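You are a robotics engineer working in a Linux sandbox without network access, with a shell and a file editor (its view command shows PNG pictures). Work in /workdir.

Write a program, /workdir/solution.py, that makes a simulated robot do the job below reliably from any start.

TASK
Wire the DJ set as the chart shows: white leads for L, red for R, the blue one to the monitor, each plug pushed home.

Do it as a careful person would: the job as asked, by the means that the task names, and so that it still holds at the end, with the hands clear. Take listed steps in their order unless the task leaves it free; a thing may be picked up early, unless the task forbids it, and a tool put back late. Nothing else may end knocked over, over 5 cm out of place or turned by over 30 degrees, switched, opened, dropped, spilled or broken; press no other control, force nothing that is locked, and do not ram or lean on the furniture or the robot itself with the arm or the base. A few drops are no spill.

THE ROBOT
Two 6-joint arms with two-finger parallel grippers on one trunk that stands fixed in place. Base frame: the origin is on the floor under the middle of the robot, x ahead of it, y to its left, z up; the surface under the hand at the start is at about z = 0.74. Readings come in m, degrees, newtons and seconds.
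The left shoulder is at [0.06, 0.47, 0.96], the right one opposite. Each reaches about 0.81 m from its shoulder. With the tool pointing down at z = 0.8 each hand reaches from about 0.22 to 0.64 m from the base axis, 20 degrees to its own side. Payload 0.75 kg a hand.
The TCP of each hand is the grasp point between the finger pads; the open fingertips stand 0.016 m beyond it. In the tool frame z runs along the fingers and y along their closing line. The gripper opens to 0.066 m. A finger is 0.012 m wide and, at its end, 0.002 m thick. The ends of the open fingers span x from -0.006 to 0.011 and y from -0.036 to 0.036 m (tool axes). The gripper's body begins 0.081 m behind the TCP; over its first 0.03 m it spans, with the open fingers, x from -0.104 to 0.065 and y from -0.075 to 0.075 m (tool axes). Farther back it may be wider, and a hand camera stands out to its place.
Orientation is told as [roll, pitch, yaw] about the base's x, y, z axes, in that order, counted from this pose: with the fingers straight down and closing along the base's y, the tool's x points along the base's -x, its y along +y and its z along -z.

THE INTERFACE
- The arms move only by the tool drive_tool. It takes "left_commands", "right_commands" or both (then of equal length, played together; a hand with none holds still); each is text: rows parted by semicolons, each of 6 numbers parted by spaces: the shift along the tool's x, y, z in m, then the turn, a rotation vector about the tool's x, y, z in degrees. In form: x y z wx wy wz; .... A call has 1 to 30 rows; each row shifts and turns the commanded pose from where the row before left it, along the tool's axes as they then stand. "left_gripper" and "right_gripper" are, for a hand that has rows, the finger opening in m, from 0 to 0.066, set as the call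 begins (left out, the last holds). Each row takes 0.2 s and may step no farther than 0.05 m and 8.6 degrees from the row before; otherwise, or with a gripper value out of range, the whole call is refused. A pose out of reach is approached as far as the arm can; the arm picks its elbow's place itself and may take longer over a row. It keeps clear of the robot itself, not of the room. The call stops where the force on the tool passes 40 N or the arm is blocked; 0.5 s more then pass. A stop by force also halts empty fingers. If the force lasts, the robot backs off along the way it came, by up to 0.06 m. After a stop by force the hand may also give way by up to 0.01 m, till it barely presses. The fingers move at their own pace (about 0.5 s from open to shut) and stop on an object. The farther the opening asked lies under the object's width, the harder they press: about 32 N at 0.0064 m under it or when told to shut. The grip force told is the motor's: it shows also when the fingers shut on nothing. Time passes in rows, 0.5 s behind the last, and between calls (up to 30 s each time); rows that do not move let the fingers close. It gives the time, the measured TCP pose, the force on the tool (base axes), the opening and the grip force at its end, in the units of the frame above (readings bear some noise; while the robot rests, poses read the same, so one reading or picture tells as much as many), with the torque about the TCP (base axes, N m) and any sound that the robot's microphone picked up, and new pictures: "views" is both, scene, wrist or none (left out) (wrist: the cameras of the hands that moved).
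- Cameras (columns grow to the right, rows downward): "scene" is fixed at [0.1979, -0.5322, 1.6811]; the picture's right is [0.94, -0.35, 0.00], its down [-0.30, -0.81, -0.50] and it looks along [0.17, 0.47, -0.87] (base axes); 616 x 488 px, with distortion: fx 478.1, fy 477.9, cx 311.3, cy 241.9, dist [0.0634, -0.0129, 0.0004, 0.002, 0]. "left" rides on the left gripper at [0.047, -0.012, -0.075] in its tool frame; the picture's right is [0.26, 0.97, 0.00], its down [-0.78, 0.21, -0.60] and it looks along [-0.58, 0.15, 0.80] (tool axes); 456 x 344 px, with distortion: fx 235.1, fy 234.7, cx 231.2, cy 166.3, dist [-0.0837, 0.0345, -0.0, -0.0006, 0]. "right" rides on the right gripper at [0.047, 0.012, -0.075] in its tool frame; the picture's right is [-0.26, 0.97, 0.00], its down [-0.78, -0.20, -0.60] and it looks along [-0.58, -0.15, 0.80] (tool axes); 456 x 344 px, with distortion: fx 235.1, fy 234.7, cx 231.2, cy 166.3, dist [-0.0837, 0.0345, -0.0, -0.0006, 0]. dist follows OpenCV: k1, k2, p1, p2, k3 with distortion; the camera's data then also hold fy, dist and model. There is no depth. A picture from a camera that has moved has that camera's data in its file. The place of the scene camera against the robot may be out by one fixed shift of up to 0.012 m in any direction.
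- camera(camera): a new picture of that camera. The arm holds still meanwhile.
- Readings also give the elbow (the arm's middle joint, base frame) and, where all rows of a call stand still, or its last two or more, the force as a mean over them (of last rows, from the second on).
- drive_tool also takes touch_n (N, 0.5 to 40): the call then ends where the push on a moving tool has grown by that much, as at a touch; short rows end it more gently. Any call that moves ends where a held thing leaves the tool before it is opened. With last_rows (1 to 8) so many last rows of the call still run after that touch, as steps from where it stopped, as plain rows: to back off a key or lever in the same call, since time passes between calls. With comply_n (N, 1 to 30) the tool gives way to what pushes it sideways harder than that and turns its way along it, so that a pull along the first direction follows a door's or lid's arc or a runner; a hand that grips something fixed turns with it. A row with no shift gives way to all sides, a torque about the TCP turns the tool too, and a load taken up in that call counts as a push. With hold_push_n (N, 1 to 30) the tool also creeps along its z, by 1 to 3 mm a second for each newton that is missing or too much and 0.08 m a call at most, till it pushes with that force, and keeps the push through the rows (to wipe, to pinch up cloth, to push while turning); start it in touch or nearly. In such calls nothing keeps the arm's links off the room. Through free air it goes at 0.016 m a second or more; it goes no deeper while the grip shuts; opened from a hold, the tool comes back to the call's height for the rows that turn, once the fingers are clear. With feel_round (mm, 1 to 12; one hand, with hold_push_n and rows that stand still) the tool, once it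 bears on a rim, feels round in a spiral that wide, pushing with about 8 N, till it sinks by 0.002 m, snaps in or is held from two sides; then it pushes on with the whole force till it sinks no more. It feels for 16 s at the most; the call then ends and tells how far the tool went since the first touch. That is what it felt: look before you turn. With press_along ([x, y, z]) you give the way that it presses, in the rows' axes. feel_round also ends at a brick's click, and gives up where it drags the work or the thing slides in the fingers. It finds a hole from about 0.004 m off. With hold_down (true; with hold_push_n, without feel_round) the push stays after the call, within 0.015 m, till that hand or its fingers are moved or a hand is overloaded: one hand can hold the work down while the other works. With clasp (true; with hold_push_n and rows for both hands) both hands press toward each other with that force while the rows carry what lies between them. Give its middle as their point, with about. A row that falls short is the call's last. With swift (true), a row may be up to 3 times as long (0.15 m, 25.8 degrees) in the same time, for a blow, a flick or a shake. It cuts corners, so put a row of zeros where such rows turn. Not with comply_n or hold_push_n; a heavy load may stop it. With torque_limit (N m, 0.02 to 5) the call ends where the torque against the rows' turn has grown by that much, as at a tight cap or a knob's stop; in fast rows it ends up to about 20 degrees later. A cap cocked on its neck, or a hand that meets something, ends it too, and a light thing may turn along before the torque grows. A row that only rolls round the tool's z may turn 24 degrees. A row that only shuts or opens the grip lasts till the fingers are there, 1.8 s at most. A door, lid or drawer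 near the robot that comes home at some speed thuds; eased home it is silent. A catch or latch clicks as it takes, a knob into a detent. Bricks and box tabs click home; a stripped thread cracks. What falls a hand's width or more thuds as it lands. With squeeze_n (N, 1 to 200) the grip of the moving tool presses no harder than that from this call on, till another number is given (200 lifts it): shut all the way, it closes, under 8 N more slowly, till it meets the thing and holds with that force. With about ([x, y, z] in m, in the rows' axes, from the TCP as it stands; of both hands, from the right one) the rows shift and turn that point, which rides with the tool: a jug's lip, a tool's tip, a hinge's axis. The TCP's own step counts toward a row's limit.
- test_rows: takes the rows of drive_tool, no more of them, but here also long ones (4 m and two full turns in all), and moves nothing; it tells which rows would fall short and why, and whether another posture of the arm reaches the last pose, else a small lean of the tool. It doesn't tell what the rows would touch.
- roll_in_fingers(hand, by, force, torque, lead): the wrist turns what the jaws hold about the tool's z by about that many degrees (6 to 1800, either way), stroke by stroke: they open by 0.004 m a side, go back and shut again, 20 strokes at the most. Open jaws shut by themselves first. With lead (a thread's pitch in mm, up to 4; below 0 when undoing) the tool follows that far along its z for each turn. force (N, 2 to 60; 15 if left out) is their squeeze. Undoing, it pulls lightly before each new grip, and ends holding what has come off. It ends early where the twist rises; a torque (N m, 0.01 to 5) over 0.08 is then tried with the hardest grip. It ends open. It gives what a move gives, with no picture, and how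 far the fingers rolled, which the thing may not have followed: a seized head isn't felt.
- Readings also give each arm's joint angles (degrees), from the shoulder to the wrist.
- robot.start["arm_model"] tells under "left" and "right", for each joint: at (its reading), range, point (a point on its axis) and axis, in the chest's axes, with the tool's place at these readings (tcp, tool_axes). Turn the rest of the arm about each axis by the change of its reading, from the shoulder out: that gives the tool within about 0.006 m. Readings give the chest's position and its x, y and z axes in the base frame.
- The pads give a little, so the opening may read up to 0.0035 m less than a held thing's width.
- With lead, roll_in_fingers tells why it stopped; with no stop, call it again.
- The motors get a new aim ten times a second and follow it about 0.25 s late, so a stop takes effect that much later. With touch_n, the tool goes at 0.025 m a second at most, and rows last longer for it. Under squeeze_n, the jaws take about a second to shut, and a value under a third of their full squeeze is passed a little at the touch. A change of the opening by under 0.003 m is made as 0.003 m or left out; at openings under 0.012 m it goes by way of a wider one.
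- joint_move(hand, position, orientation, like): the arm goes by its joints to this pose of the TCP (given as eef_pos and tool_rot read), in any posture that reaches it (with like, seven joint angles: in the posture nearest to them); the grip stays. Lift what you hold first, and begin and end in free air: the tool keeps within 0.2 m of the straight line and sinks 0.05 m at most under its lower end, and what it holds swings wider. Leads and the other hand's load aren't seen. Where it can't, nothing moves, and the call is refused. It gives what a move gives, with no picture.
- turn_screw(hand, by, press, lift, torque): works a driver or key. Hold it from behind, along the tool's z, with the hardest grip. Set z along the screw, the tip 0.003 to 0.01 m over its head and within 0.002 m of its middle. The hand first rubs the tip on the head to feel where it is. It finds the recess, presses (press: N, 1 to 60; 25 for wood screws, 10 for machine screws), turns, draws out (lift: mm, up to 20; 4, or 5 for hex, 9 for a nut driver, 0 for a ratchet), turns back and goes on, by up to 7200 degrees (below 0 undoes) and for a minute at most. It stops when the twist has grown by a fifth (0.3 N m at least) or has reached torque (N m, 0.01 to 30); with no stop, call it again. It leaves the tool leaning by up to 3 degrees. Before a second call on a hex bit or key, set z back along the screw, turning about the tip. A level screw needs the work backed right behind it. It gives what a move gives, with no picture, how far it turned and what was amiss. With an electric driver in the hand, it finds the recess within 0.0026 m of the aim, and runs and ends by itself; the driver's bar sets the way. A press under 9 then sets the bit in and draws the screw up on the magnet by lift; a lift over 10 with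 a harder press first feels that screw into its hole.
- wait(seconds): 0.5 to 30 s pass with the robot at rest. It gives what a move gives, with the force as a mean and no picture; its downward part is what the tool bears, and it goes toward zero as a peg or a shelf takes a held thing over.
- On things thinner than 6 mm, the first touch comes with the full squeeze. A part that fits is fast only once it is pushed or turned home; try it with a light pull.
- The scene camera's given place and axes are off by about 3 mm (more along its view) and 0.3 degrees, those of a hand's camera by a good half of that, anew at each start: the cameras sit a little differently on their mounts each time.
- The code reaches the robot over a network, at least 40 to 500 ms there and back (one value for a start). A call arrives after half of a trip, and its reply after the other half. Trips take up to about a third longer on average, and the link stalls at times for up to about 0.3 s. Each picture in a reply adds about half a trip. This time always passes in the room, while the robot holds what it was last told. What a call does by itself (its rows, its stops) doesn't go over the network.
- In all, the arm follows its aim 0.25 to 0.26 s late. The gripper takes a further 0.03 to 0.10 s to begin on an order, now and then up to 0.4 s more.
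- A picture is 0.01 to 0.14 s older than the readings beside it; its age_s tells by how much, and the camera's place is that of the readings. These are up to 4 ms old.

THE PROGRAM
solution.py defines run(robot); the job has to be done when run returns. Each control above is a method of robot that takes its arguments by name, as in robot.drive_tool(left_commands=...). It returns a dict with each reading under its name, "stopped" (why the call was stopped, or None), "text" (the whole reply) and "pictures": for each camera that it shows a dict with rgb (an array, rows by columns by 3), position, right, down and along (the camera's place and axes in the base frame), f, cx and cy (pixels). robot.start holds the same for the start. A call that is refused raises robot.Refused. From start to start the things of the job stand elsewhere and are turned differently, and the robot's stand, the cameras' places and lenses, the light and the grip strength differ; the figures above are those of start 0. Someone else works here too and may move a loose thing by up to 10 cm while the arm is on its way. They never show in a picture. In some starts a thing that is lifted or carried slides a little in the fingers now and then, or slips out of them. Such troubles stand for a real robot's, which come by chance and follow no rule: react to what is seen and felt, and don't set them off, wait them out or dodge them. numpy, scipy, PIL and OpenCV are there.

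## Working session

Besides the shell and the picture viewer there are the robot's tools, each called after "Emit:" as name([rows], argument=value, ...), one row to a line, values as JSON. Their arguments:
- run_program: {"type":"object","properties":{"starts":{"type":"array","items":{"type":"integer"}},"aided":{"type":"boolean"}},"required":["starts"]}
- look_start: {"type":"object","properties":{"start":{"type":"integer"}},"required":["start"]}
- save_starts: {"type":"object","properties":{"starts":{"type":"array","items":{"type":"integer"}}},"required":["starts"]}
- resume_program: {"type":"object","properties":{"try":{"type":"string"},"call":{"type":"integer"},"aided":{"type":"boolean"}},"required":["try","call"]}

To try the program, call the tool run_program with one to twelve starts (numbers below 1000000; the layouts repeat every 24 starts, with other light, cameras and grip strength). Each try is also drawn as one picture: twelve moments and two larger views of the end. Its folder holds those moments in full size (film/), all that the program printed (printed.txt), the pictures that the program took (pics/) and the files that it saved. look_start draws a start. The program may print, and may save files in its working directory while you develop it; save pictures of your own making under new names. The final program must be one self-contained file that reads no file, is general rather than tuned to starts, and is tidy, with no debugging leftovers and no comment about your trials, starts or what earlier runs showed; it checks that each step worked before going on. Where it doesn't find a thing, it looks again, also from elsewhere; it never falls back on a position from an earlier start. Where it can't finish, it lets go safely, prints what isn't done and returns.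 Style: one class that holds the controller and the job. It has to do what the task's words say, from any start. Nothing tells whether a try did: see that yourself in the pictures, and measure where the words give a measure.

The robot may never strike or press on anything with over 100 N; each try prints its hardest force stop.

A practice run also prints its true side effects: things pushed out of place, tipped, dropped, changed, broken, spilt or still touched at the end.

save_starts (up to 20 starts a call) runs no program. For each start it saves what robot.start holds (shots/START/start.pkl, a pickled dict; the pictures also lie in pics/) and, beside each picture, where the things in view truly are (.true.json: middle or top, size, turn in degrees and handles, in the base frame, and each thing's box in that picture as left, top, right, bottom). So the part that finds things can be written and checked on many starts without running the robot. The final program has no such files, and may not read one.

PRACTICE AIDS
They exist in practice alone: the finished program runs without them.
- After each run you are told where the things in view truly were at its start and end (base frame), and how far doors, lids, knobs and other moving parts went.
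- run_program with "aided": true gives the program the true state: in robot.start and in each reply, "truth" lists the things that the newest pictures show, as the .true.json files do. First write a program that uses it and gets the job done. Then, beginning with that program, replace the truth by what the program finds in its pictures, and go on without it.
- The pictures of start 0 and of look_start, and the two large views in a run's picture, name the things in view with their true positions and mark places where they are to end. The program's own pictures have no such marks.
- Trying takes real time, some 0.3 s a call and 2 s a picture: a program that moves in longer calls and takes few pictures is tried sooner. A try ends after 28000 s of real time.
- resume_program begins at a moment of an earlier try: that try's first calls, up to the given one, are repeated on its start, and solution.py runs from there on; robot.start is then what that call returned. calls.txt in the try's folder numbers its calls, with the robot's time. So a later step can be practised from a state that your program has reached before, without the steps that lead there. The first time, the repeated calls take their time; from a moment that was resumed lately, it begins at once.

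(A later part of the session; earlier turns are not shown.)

```bash
cd /workdir; ls -R runs/004_start0 | head -70; cut -c1-700 runs/004_start0/printed.txt; cat runs/004_start0/calls.txt | cut -c1-200
```

```text
runs/004_start0:
calls.txt
film
film.png
log.pkl
pics
printed.txt
solution.py

runs/004_start0/film:
00_0s.png
01_3s.png
02_9s.png
03_11s.png
04_13s.png
05_15s.png
06_15s.png
07_18s.png
08_22s.png
09_26s.png
10_28s.png
11_29s.png

runs/004_start0/pics:
000_left.json
000_left.png
000_right.json
000_right.png
000_scene.json
000_scene.png
001_left.json
001_left.png
001_right.json
001_right.png
001_scene.json
001_scene.png
005_left.json
005_left.png
005_right.json
005_right.png
005_scene.json
005_scene.png
006_left.json
006_left.png
006_right.json
006_right.png
006_scene.json
006_scene.png
007_left.json
007_left.png
007_right.json
007_right.png
007_scene.json
007_scene.png
008_left.json
008_left.png
008_right.json
008_right.png
008_scene.json
008_scene.png
009_left.json
009_left.png
009_right.json
009_right.png
009_scene.json
009_scene.png
010_left.json
010_left.png
010_right.json
010_right.png
/workdir/runs/004_start0 ['.link', 'solution.py', 'printed.txt', 'pics'] ['Refused', '__class__', '__copy__', '__deepcopy__', '__delattr__', '__dict__', '__dir__', '__doc__', '__eq__', '__firstlineno__', '__format__', '__ge__', '__getattr__', '__getattribute__', '__getstate__', '__gt__', '__hash__', '__init__', '__init_subclass__', '__le__', '__lt__', '__module__', '__ne__', '__new__', '__reduce__', '__reduce_ex__', '__repr__', '__setattr__', '__sizeof__', '__static_attributes__', '__str__', '__subclasshook__', '__weakref__', '_answer', '_n', 'start']
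left goal [0.33 0.45 1.  ] err mm [ 0.7  0.3 -2.7] deg [-0.7  0.5  0. ] [4.7, -1.1, 2.6] None clock 2.7 real 2.9 9
right goal [ 0.33 -0.45  1.  ] err mm [ 0.6  0.9 -1.2] deg [0.5 0.6 0.1] [5.1, 0.9, 1.7] None clock 2.7 real 2.9 9
clock: 2.7
left_eef_pos: [0.3307, 0.4503, 0.9973]
left_tool_rot: [-0.7, 0.5, 0.0]
left_wrist_force: [4.7, -1.1, 2.6]
left_moment: [0.04, 0.16, 0.0]
left_opening: 0.0659
left_gripper_force: 0.0
left_joint angles: [3.6, -14.8, 0.0, 118.0, 0.7, 77.3, 3.4]
left_elbow: [0.041, 0.4712, 1.2651]
right_eef_pos: [0.3306, -0.4491, 0.9988]
right_tool_rot: [0.5, 0.6, 0.1]
right_wrist_force: [5.1, 0.9, 1.7]
right_moment: [-0.05, 0.18, -0.01]
right_opening: 0.0659
right_gripper_force: 0.1
right_joint angles: [4.0, -14.8, 0.0, 117.7, 0.5, 77.7, 3.7]
right_elbow: [0.0409, -0.4711, 1.2649]
left joints allow a turn about the tool's z of: [170.0, -170.0]
right joints allow a turn about the tool's z of: [170.0, -170.0]
chest position: [-0.0, 0.0001, 0.9599]
chest axes: [[1.0, 0.0, 0.0], [0.0, 1.0, 0.0], [0.0, 0.0, 1.0]]
left goal [0.33 0.45 1.  ] err mm [ 0.3  0.7 -2.7] deg [-0.7  0.5  0. ] [5.4, -0.9, 0.9] None clock 4.4 real 1.0 1
right goal [ 0.33 -0.45  1.  ] err mm [ 0.3  0.8 -1.4] deg [0.5 0.6 0.1] [4.4, 0.7, 1.0] None clock 4.4 real 1.0 1
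left goal [0.33 0.45 1.  ] err mm [ 0.1  0.7 -3. ] deg [-0.7  0.5  0.1] [4.6, -0.2, 1.2] None clock 5.6 real 0.7 1
right goal [ 0.33 -0.45  1.  ] err mm [ 0.1  0.7 -1.5] deg [0.5 0.6 0.1] [4.0, 1.1, 1.0] None clock 5.6 real 0.7 1
left goal [0.33 0.45 1.  ] err mm [ 0.   0.7 -3.1] deg [-0.7  0.5  0.1] [4.2, -1.0, 0.5] None clock 6.8 real 0.7 1
right goal [ 0.33 -0.45  1.  ] err mm [-0.1  0.7 -1.9] deg [0.5 0.6 0.1] [4.5, 0.3, 0.1] None clock 6.8 real 0.7 1
left goal [0.38 0.33 0.86] err mm [ 3.4 -2.3  6.3] deg [-1.1 -0.6  0.1] [1.3, 0.3, 2.7] None clock 8.8 real 2.6 5
right goal [ 0.38 -0.33  0.86] err mm [2.3 1.2 7.5] deg [ 0.7 -0.6 -0.1] [2.2, -0.1, 2.9] None clock 8.8 real 2.6 5
left goal [0.42 0.33 0.8 ] err mm [ 3.4 -4.6  7.3] deg [-0.9 -0.9  0. ] [0.0, -1.0, 1.4] None clock 10.9 real 2.4 2
right goal [ 0.42 -0.33  0.8 ] err mm [2.4 3.  6. ] deg [ 0.6 -0.6 -0.3] [-0.4, 0.1, 1.1] None clock 10.9 real 2.4 2
left goal [0.42 0.2  0.8 ] err mm [-0.4  0.9  4.3] deg [-0.6 -0.2  0.1] [-3.2, 5.1, 1.0] None clock 13.2 real 2.5 4
right goal [ 0.42 -0.2   0.8 ] err mm [-0.6 -1.3  2.9] deg [ 0.2 -0.2 -0.3] [-3.6, -3.8, 0.7] None clock 13.2 real 2.5 4
left goal [0.42 0.05 0.8 ] err mm [1.4 2.2 4.9] deg [-0.3 -0.3  0.1] [-3.2, 6.6, 0.8] None clock 15.5 real 2.7 4
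right goal [ 0.42 -0.3   0.8 ] err mm [-1.2  1.5 -5.9] deg [-0.4  0.7 -0.1] [4.2, 3.2, -1.8] None clock 15.5 real 2.7 4
left goal [0.42 0.3  0.8 ] err mm [-0.5 -2.  -4.9] deg [ 0.   0.6 -0.1] [4.5, -3.9, -3.3] None clock 18.4 real 2.9 7
right goal [ 0.42 -0.05  0.8 ] err mm [ 0.4 -2.8  2.1] deg [-0.1 -0.3 -0.4] [-4.2, -5.8, 0.6] None clock 18.4 real 2.9 7
left goal [0.36 0.25 0.95] err mm [-1.9  0.6  2.2] deg [-0.6 -0.4 -0.2] [-6.8, 3.2, -1.5] None clock 21.6 real 3.0 8
right goal [ 0.36 -0.25  0.95] err mm [ -2.7  -1.2 -11.4] deg [-0.9  1.2 -0.1] [-0.1, -0.2, -2.9] None clock 21.6 real 3.0 8
left goal [0.36 0.25 0.85] err mm [ 1.2 -1.6  0.4] deg [-0.6  0.1 -0. ] [2.6, -1.8, 0.0] None clock 25.6 real 3.5 12
right goal [ 0.36 -0.25  0.85] err mm [2.1 0.8 0.5] deg [0.3 0.1 0.2] [3.1, 2.5, 0.6] None clock 25.6 real 3.5 12
left goal [0.36 0.25 0.85] err mm [ 0.6 -1.6  0.2] deg [-0.5  0.1  0.1] [3.1, -1.5, 0.1] None clock 27.6 real 2.2 1
right goal [ 0.36 -0.25  0.85] err mm [ 1.6  0.6 -0.4] deg [0.3 0.  0.1] [2.0, 1.3, -0.3] None clock 27.6 real 2.2 1
{'stopped': None, 'text': 'every row is in reach', 'every row is in reach': '', 'truth': [{'name': 'white lead', 'centre': [0.482, -0.047, 0.743], 'corners': [[0.467, 0.201, 0.747], [0.497, -0.294, 0.747], [0.497, -0.294, 0.747], [0.467, 0.201, 0.747]], 'top_z': 0.747}, {'name': 'white plug', 'centre': [0.465, 0.237, 0.747], 'size': [0.014, 0.014, 0.076], 'yaw': 8.0, 'tilt': 90, 'foot_top_z': [0.74, 0.754]}, {'name': 'white plug', 'centre': [0.499, -0.33, 0.747], 'size': [0.014, 0.014, 0.076], 'yaw': 8.0, 'tilt': 90, 'foot_top_z': [0.74, 0.754]}, {'name': 'red lead', 'centre': [0.387, 0.043, 0.743], 'corners': [[0.377, 0.29, 0.747], [0.388, -0.202, 0.747], [0.388, -0.202, 0.747], [0.377, 0.2
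1 2.7 s drive_tool
2 4.4 s drive_tool
3 5.6 s drive_tool
4 6.8 s drive_tool
5 8.8 s drive_tool
6 10.9 s drive_tool
7 13.2 s drive_tool
8 15.5 s drive_tool
9 18.4 s drive_tool
10 21.6 s drive_tool
11 25.6 s drive_tool
12 27.6 s drive_tool
13 28.5 s test_rows
```

View /workdir/runs/004_start0/film.png

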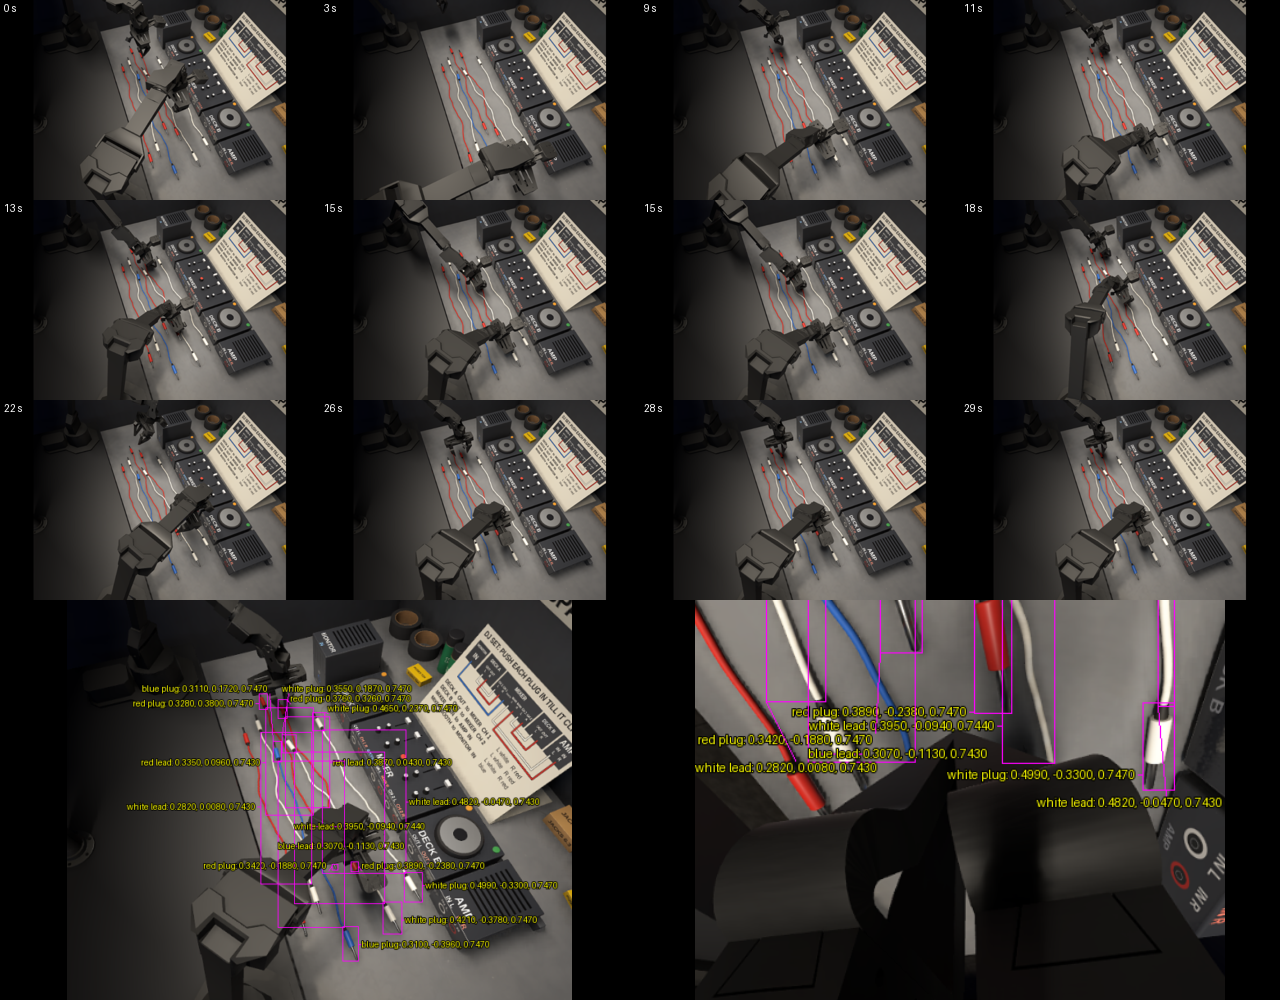

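```bash
cd /workdir; cat > dev/mont.py <<'EOF'
import sys,cv2,numpy as np,os
def mont(files,out,cols=4,scale=1.0,flip=True):
    ims=[]
    for f in files:
        im=cv2.imread(f)
        if im is None: continue
        if flip and im.shape[1]==456: im=np.ascontiguousarray(im[::-1,::-1])
        im=cv2.resize(im,(int(456*scale),int(344*scale)),interpolation=cv2.INTER_CUBIC)
        cv2.putText(im,os.path.basename(f)[:-4],(5,15),0,.5,(0,255,255),1)
        ims.append(im)
    while len(ims)%cols: ims.append(np.zeros_like(ims[0]))
    cv2.imwrite(out,np.vstack([np.hstack(ims[i:i+cols]) for i in range(0,len(ims),cols)]))
if __name__=='__main__':
    mont(sys.argv[4:],sys.argv[1],int(sys.argv[2]),float(sys.argv[3]))
EOF
python3 dev/mont.py v/a.png 4 1 $(for i in 006 007 008 009 010 011 012; do echo runs/004_start0/pics/${i}_left.png runs/004_start0/pics/${i}_right.png; done)
```

```text
(no output)
```

View /workdir/v/a.png

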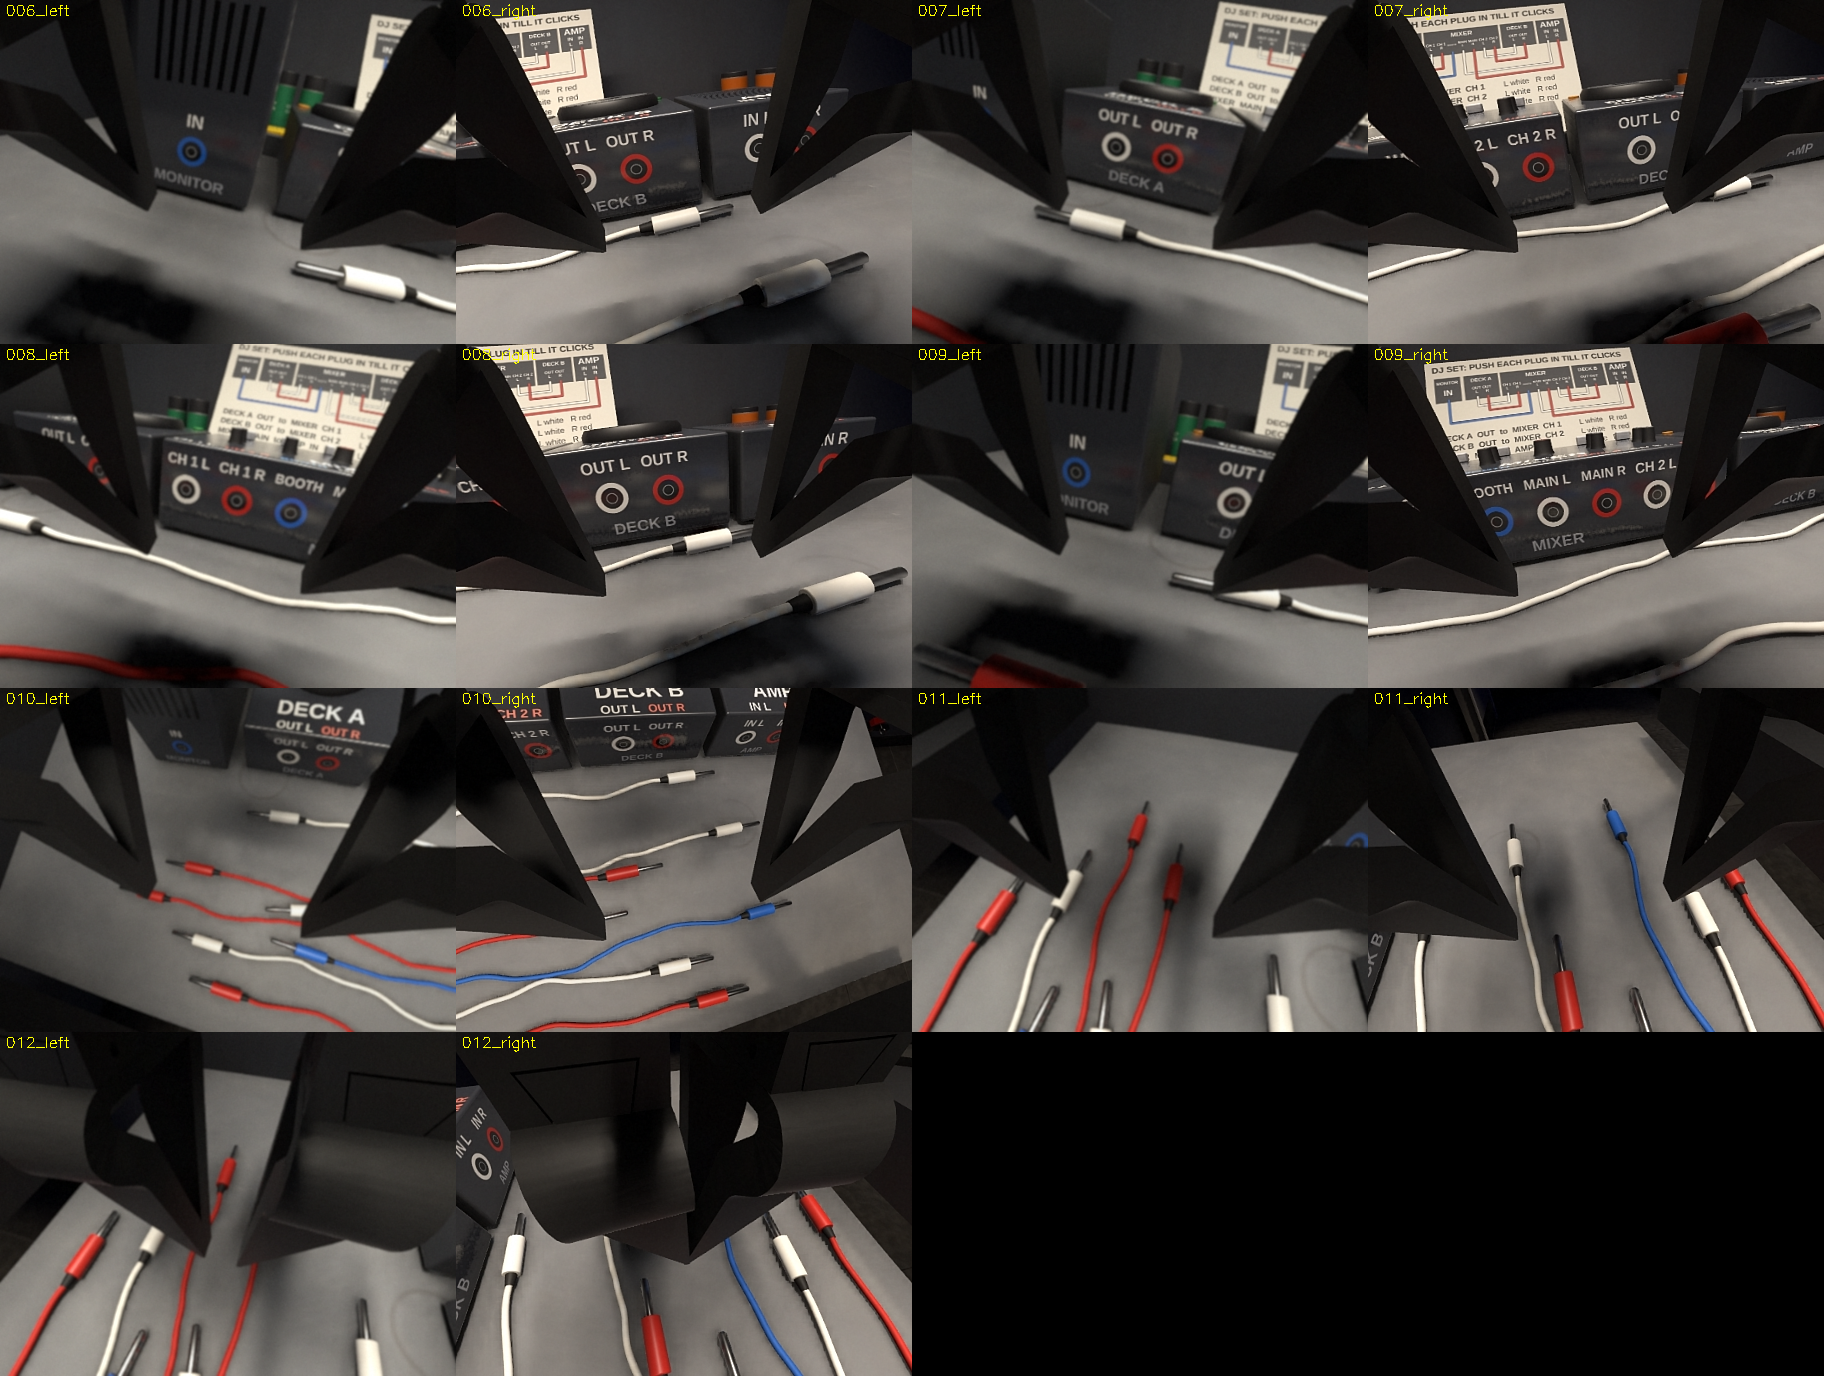

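```bash
cd /workdir; python3 -c "
import cv2,numpy as np
a=cv2.imread('runs/004_start0/pics/008_right.png')[::-1,::-1]
b=cv2.imread('runs/004_start0/pics/001_scene.png')
a1=cv2.resize(a[70:310,90:456],None,fx=4,fy=4,interpolation=cv2.INTER_CUBIC)
cv2.imwrite('v/a.png',a1)
cv2.imwrite('v/b.png',cv2.resize(b[:460,170:616],None,fx=2.6,fy=2.6,interpolation=cv2.INTER_CUBIC))
"
```

```text
(no output)
```

View /workdir/v/a.png

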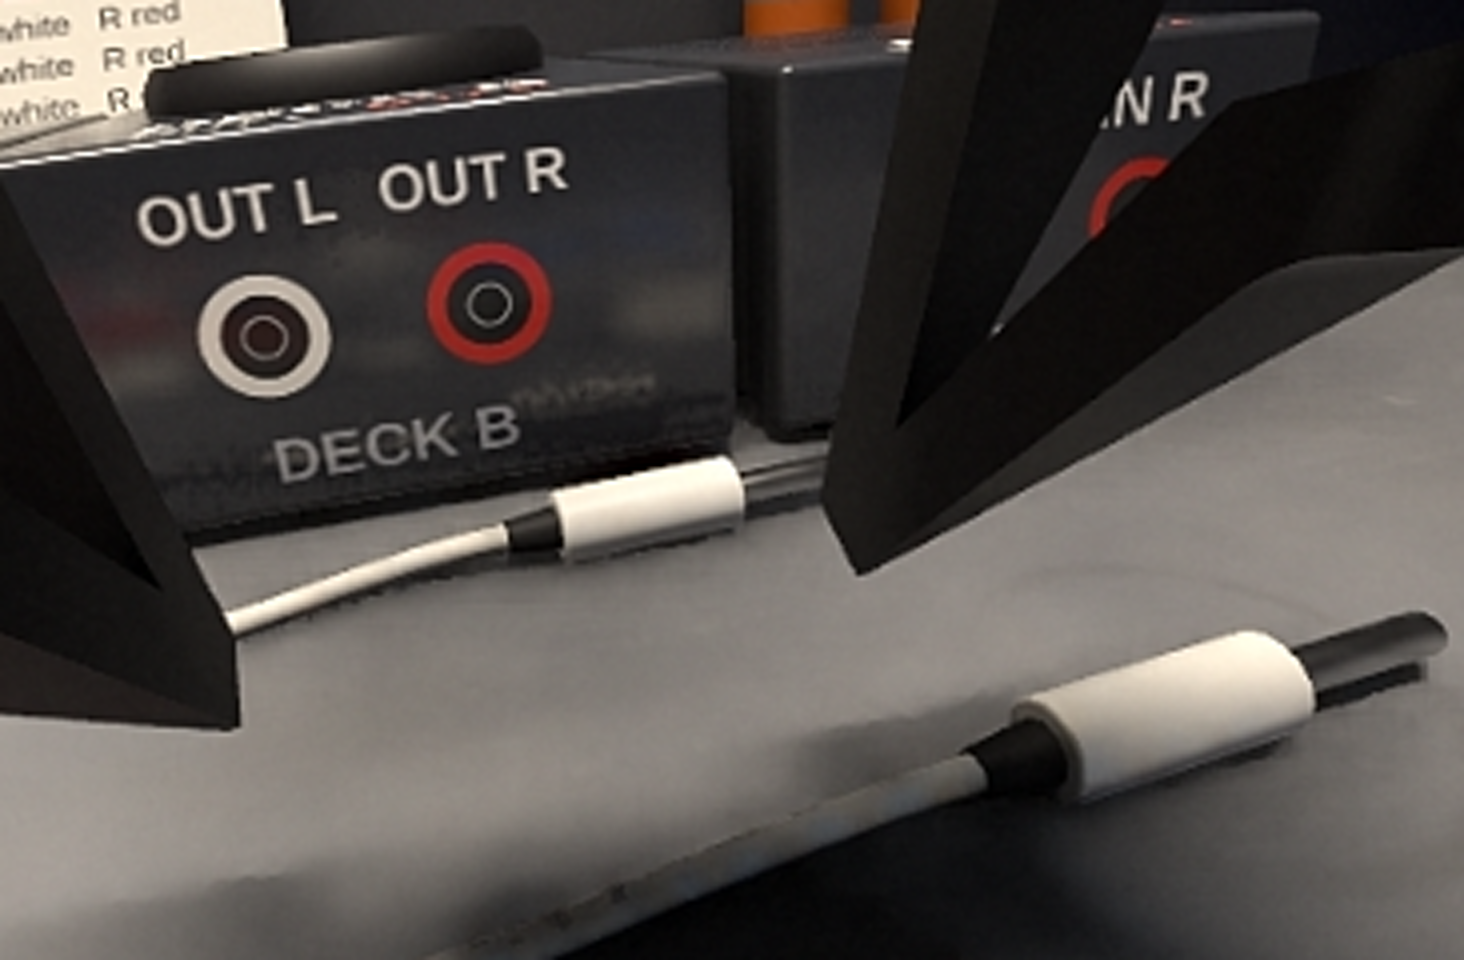

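```bash
cd /workdir; cat > dev/lib.py <<'EOF'
import numpy as np, cv2, json, pickle
from scipy.spatial.transform import Rotation as Rot
from scipy.optimize import least_squares
A=np.array
R0=np.diag([-1.,1,-1])
def Rm(rpy): return Rot.from_euler('xyz',rpy,degrees=True).as_matrix()@R0
def rv(v): return Rot.from_rotvec(v).as_matrix()
class Cam:
    def __init__(s,d,rgb=None):
        s.p=A(d['position'],float); R=np.stack([d['right'],d['down'],d['along']],1).astype(float)
        u,_,vt=np.linalg.svd(R); s.R=u@vt
        s.K=A([[d['f'],0,d['cx']],[0,d['fy'],d['cy']],[0,0,1.]]); s.D=A(d['dist'],float)
        s.rgb=d.get('rgb',rgb)
    def proj(s,P,p=None,R=None):
        p=s.p if p is None else p; R=s.R if R is None else R
        c=(np.asarray(P,float)-p)@R; z=np.maximum(c[...,2],1e-4); x=c[...,0]/z; y=c[...,1]/z
        r2=np.minimum(x*x+y*y,4); k1,k2,p1,p2,k3=s.D; g=1+r2*(k1+r2*k2)
        xd=x*g+2*p1*x*y+p2*(r2+2*x*x); yd=y*g+p1*(r2+2*y*y)+2*p2*x*y
        return np.stack([s.K[0,0]*xd+s.K[0,2],s.K[1,1]*yd+s.K[1,2]],-1)
    def norm(s,uv):
        uv=np.asarray(uv,float)
        return cv2.undistortPointsIter(uv.reshape(-1,1,2),s.K,s.D,None,None,(3,30,1e-9)).reshape(uv.shape)
    def ray(s,uv):
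        n=s.norm(uv); d=np.concatenate([n,np.ones(n.shape[:-1]+(1,))],-1)@s.R.T
        return d/np.linalg.norm(d,axis=-1,keepdims=True)
    def onz(s,uv,z):
        d=s.ray(uv); return s.p+d*((z-s.p[2])/d[...,2:3])
    def warp(s,P,img=None):
        uv=s.proj(P).astype(np.float32)
        return cv2.remap(s.rgb if img is None else img,uv[...,0],uv[...,1],cv2.INTER_CUBIC)
def load(path):
    d=json.load(open(path+'.json')); return Cam(d,cv2.imread(path+'.png')[...,::-1].copy())
def save(f,rgb): cv2.imwrite(f,np.ascontiguousarray(rgb[...,::-1]))
def top(cam,z,x0=.12,x1=.8,y0=-.62,y1=.66,res=.001):
    X,Y=np.meshgrid(np.arange(x1,x0,-res),np.arange(y1,y0,-res),indexing='ij')
    return cam.warp(np.stack([X,Y,np.full_like(X,z)],-1))
EOF
cat > dev/t1.py <<'EOF'
from lib import *
ims=[]
for s in range(24):
    c=load(f'shots/{s}/pics/000_scene')
    im=top(c,0.81,x0=.42,x1=.8,y0=-.55,y1=.65,res=.002).copy()
    for x in np.arange(.45,.8,.05): 
        r=int((.8-x)/.002); cv2.line(im,(0,r),(8,r),(255,255,0),1)
        cv2.putText(im,'%.2f'%x,(10,r+3),0,.3,(255,255,0),1)
    for y in np.arange(-.5,.65,.1):
        cc=int((.65-y)/.002); cv2.line(im,(cc,180),(cc,190),(255,255,0),1); cv2.putText(im,'%.1f'%y,(cc+2,186),0,.3,(255,255,0),1)
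    cv2.putText(im,str(s),(50,20),0,.6,(0,255,255),2)
    ims.append(im)
save('v/a.png',np.vstack([np.hstack(ims[i:i+3]) for i in range(0,24,3)]))
EOF
PYTHONPATH=dev python3 dev/t1.py
```

```text
Traceback (most recent call last):
  File "/workdir/dev/t1.py", line 1, in <module>
    from lib import *
  File "/workdir/dev/lib.py", line 1, in <module>
    import numpy as np, cv2, json, pickle
ModuleNotFoundError: No module named 'cv2'
```

View /workdir/v/a.png

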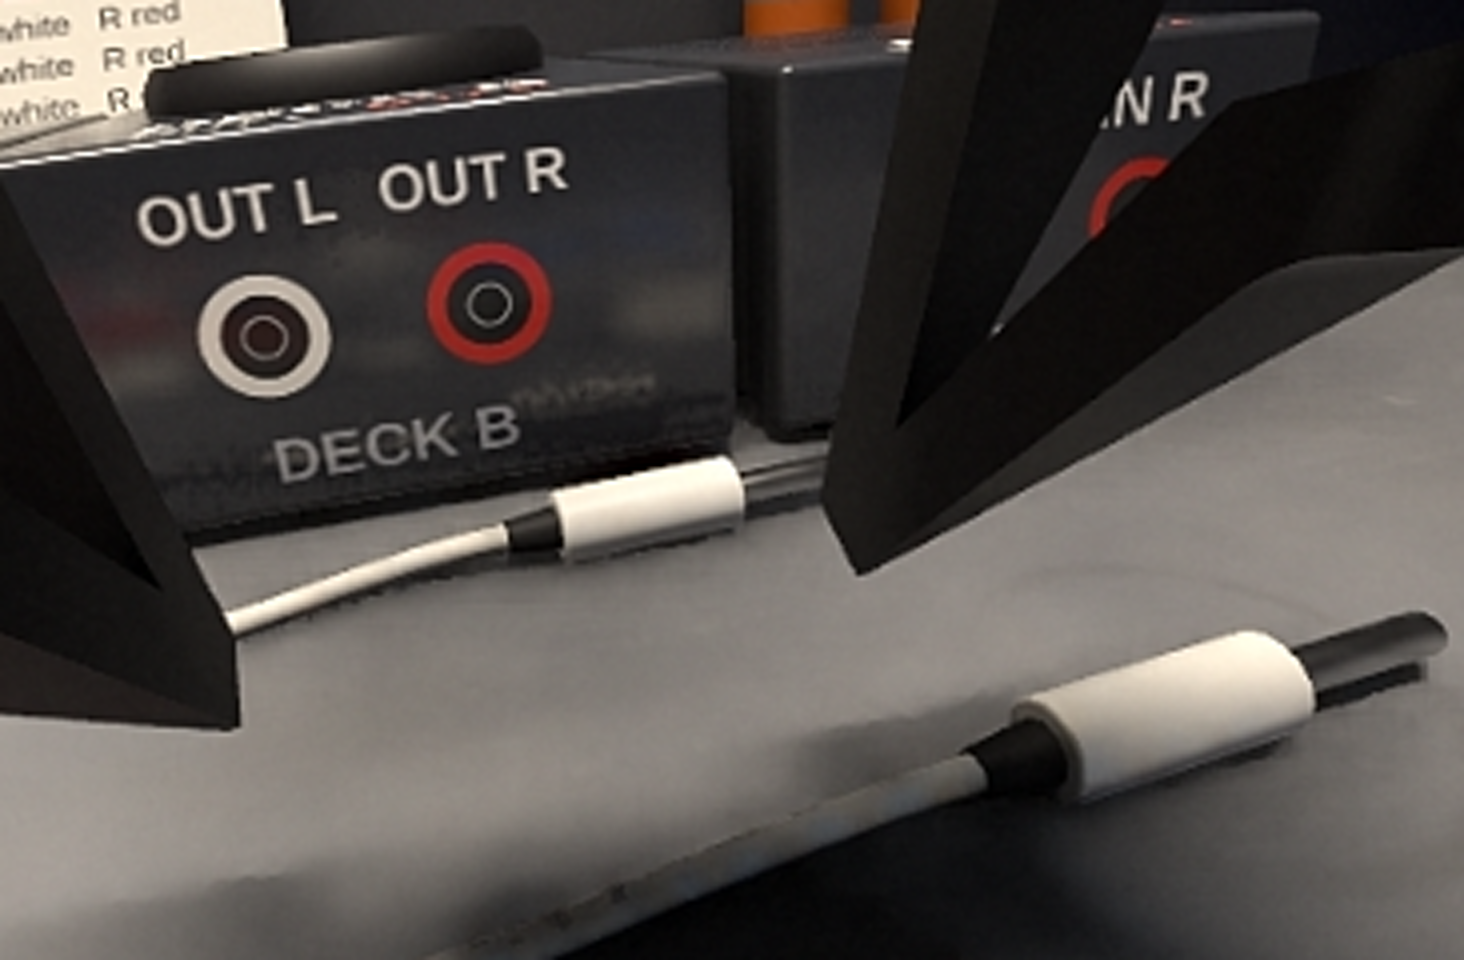

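```bash
cd /workdir; echo $PYTHONPATH; python3 dev/t1.py
```

```text
(no output)
```

View /workdir/v/a.png

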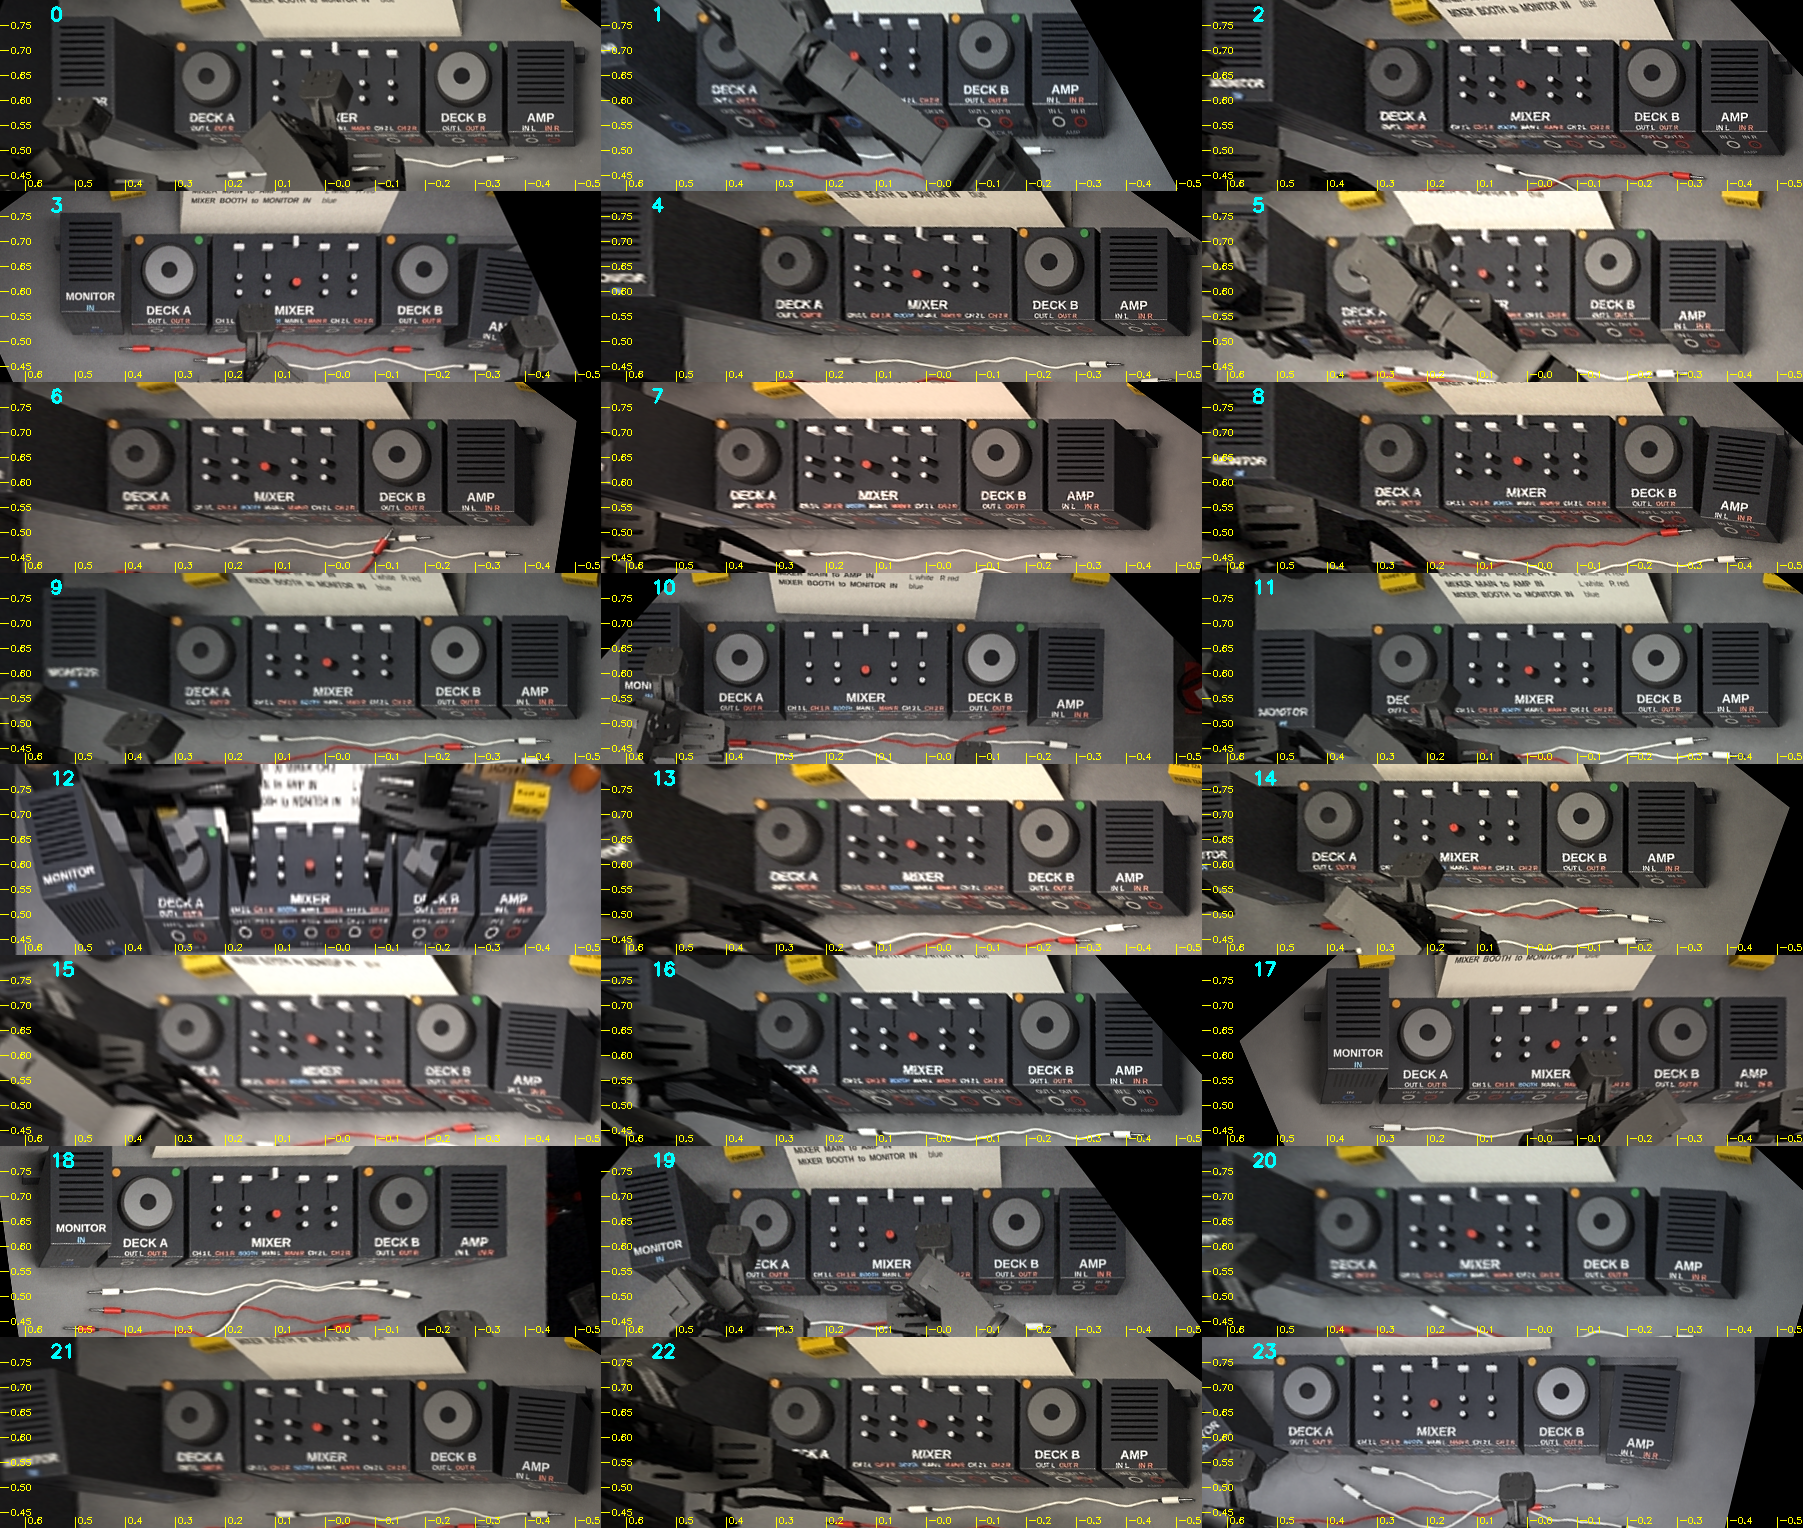

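```bash
cd /workdir; cat > dev/xlib.py <<'EOF'
import numpy as np, pickle, os, time
from scipy.spatial.transform import Rotation as Rot
A=np.array
R0=np.diag([-1.,1,-1])
def Rm(rpy): return Rot.from_euler('xyz',rpy,degrees=True).as_matrix()@R0
def Rt(yaw,tilt,roll=0):
    "heading yaw of the plug, tilt of fingers toward the tip, roll about the plug's axis"
    return (Rot.from_euler('z',yaw,degrees=True)*Rot.from_euler('x',roll,degrees=True)*Rot.from_euler('y',-tilt,degrees=True)).as_matrix()@R0
class X:
    def __init__(s,robot):
        s.r=robot; s.last=robot.start; s.log=[robot.start]
        s.cmd={h:s.pose(h) for h in('left','right')}
    def pose(s,h): return np.array(s.last[h+'_eef_pos']),Rm(s.last[h+'_tool_rot'])
    def rows(s,h,p,R,n):
        p0,Ra=s.cmd[h]; rv=Rot.from_matrix(Ra.T@R).as_rotvec()/n
        out=[]
        for i in range(n):
            Ri=Ra@Rot.from_rotvec(rv*i).as_matrix()
            out.append(' '.join('%.5f'%v for v in [*(Ri.T@(p-p0)/n),*np.degrees(rv)]))
        return out
    def go(s,goals,views=None,step=.04,rest=1,**kw):
        n=1
        goals={h:(A(p,float),R) for h,(p,R) in goals.items()}
        for h,(p,R) in goals.items():
            p0,Ra=s.cmd[h]
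            n=max(n,int(np.ceil(np.linalg.norm(p-p0)/step)),int(np.ceil(np.degrees(Rot.from_matrix(Ra.T@R).magnitude())/8)))
        a={h+'_commands':';'.join(s.rows(h,p,R,n)+['0 0 0 0 0 0']*rest) for h,(p,R) in goals.items()}
        if views: a['views']=views
        t=time.time()
        s.last=s.r.drive_tool(**a,**kw); s.log.append(s.last)
        for h,(p,R) in goals.items():
            s.cmd[h]=(p,R); q,Q=s.pose(h)
            print(len(s.log)-1,h,'goal',np.round(p,3),'err mm',np.round((q-p)*1000,1),'deg',np.round(np.degrees(Rot.from_matrix(Q@R.T).as_rotvec()),1),s.last[h+'_wrist_force'],s.last[h+'_opening'],s.last['stopped'],'clock',s.last['clock'],'real %.1f'%(time.time()-t),n)
        return s.last
    def dump(s): pickle.dump(s.log,open('log.pkl','wb'))
EOF
cat > solution.py <<'EOF'
import sys; sys.path.insert(0,'/workdir/dev')
from xlib import *
def run(robot):
    x=X(robot)
    def both(p,yaw,tilt,roll=0,views='wrist'):
        x.go({'left':((p[0],p[1]+.05,p[2]),Rt(yaw,tilt,roll)),'right':((p[0],-p[1],p[2]),Rt(-yaw,tilt,-roll))},views)
    both((.25,.55,1.0),0,0,views='both')
    both((.33,.3,.95),0,0)
    both((.30,.15,.95),0,0)
    both((.30,.15,.95),0,-25)
    both((.33,.3,.95),0,-25)
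    both((.33,.3,.88),0,0)
    both((.36,.2,.84),0,20)
    both((.40,.3,.80),0,30)
    both((.40,.2,.80),0,30)
    both((.40,.2,.80),0,30,-20)
    both((.40,.12,.80),0,30,-20)
    both((.36,.2,.84),0,20,20)
    both((.36,.2,.88),40,10)
    both((.36,.2,.88),90,0)
    both((.36,.25,.85),90,30)
    both((.30,.2,.85),90,30)
    both((.33,.3,.95),0,0)
    both((.33,.3,.92),-45,0)
    both((.36,.4,.90),-90,0)
    both((.36,.4,.85),-90,30)
    both((.33,.3,.95),0,0)
    x.dump()
EOF
```

```text
(no output)
```

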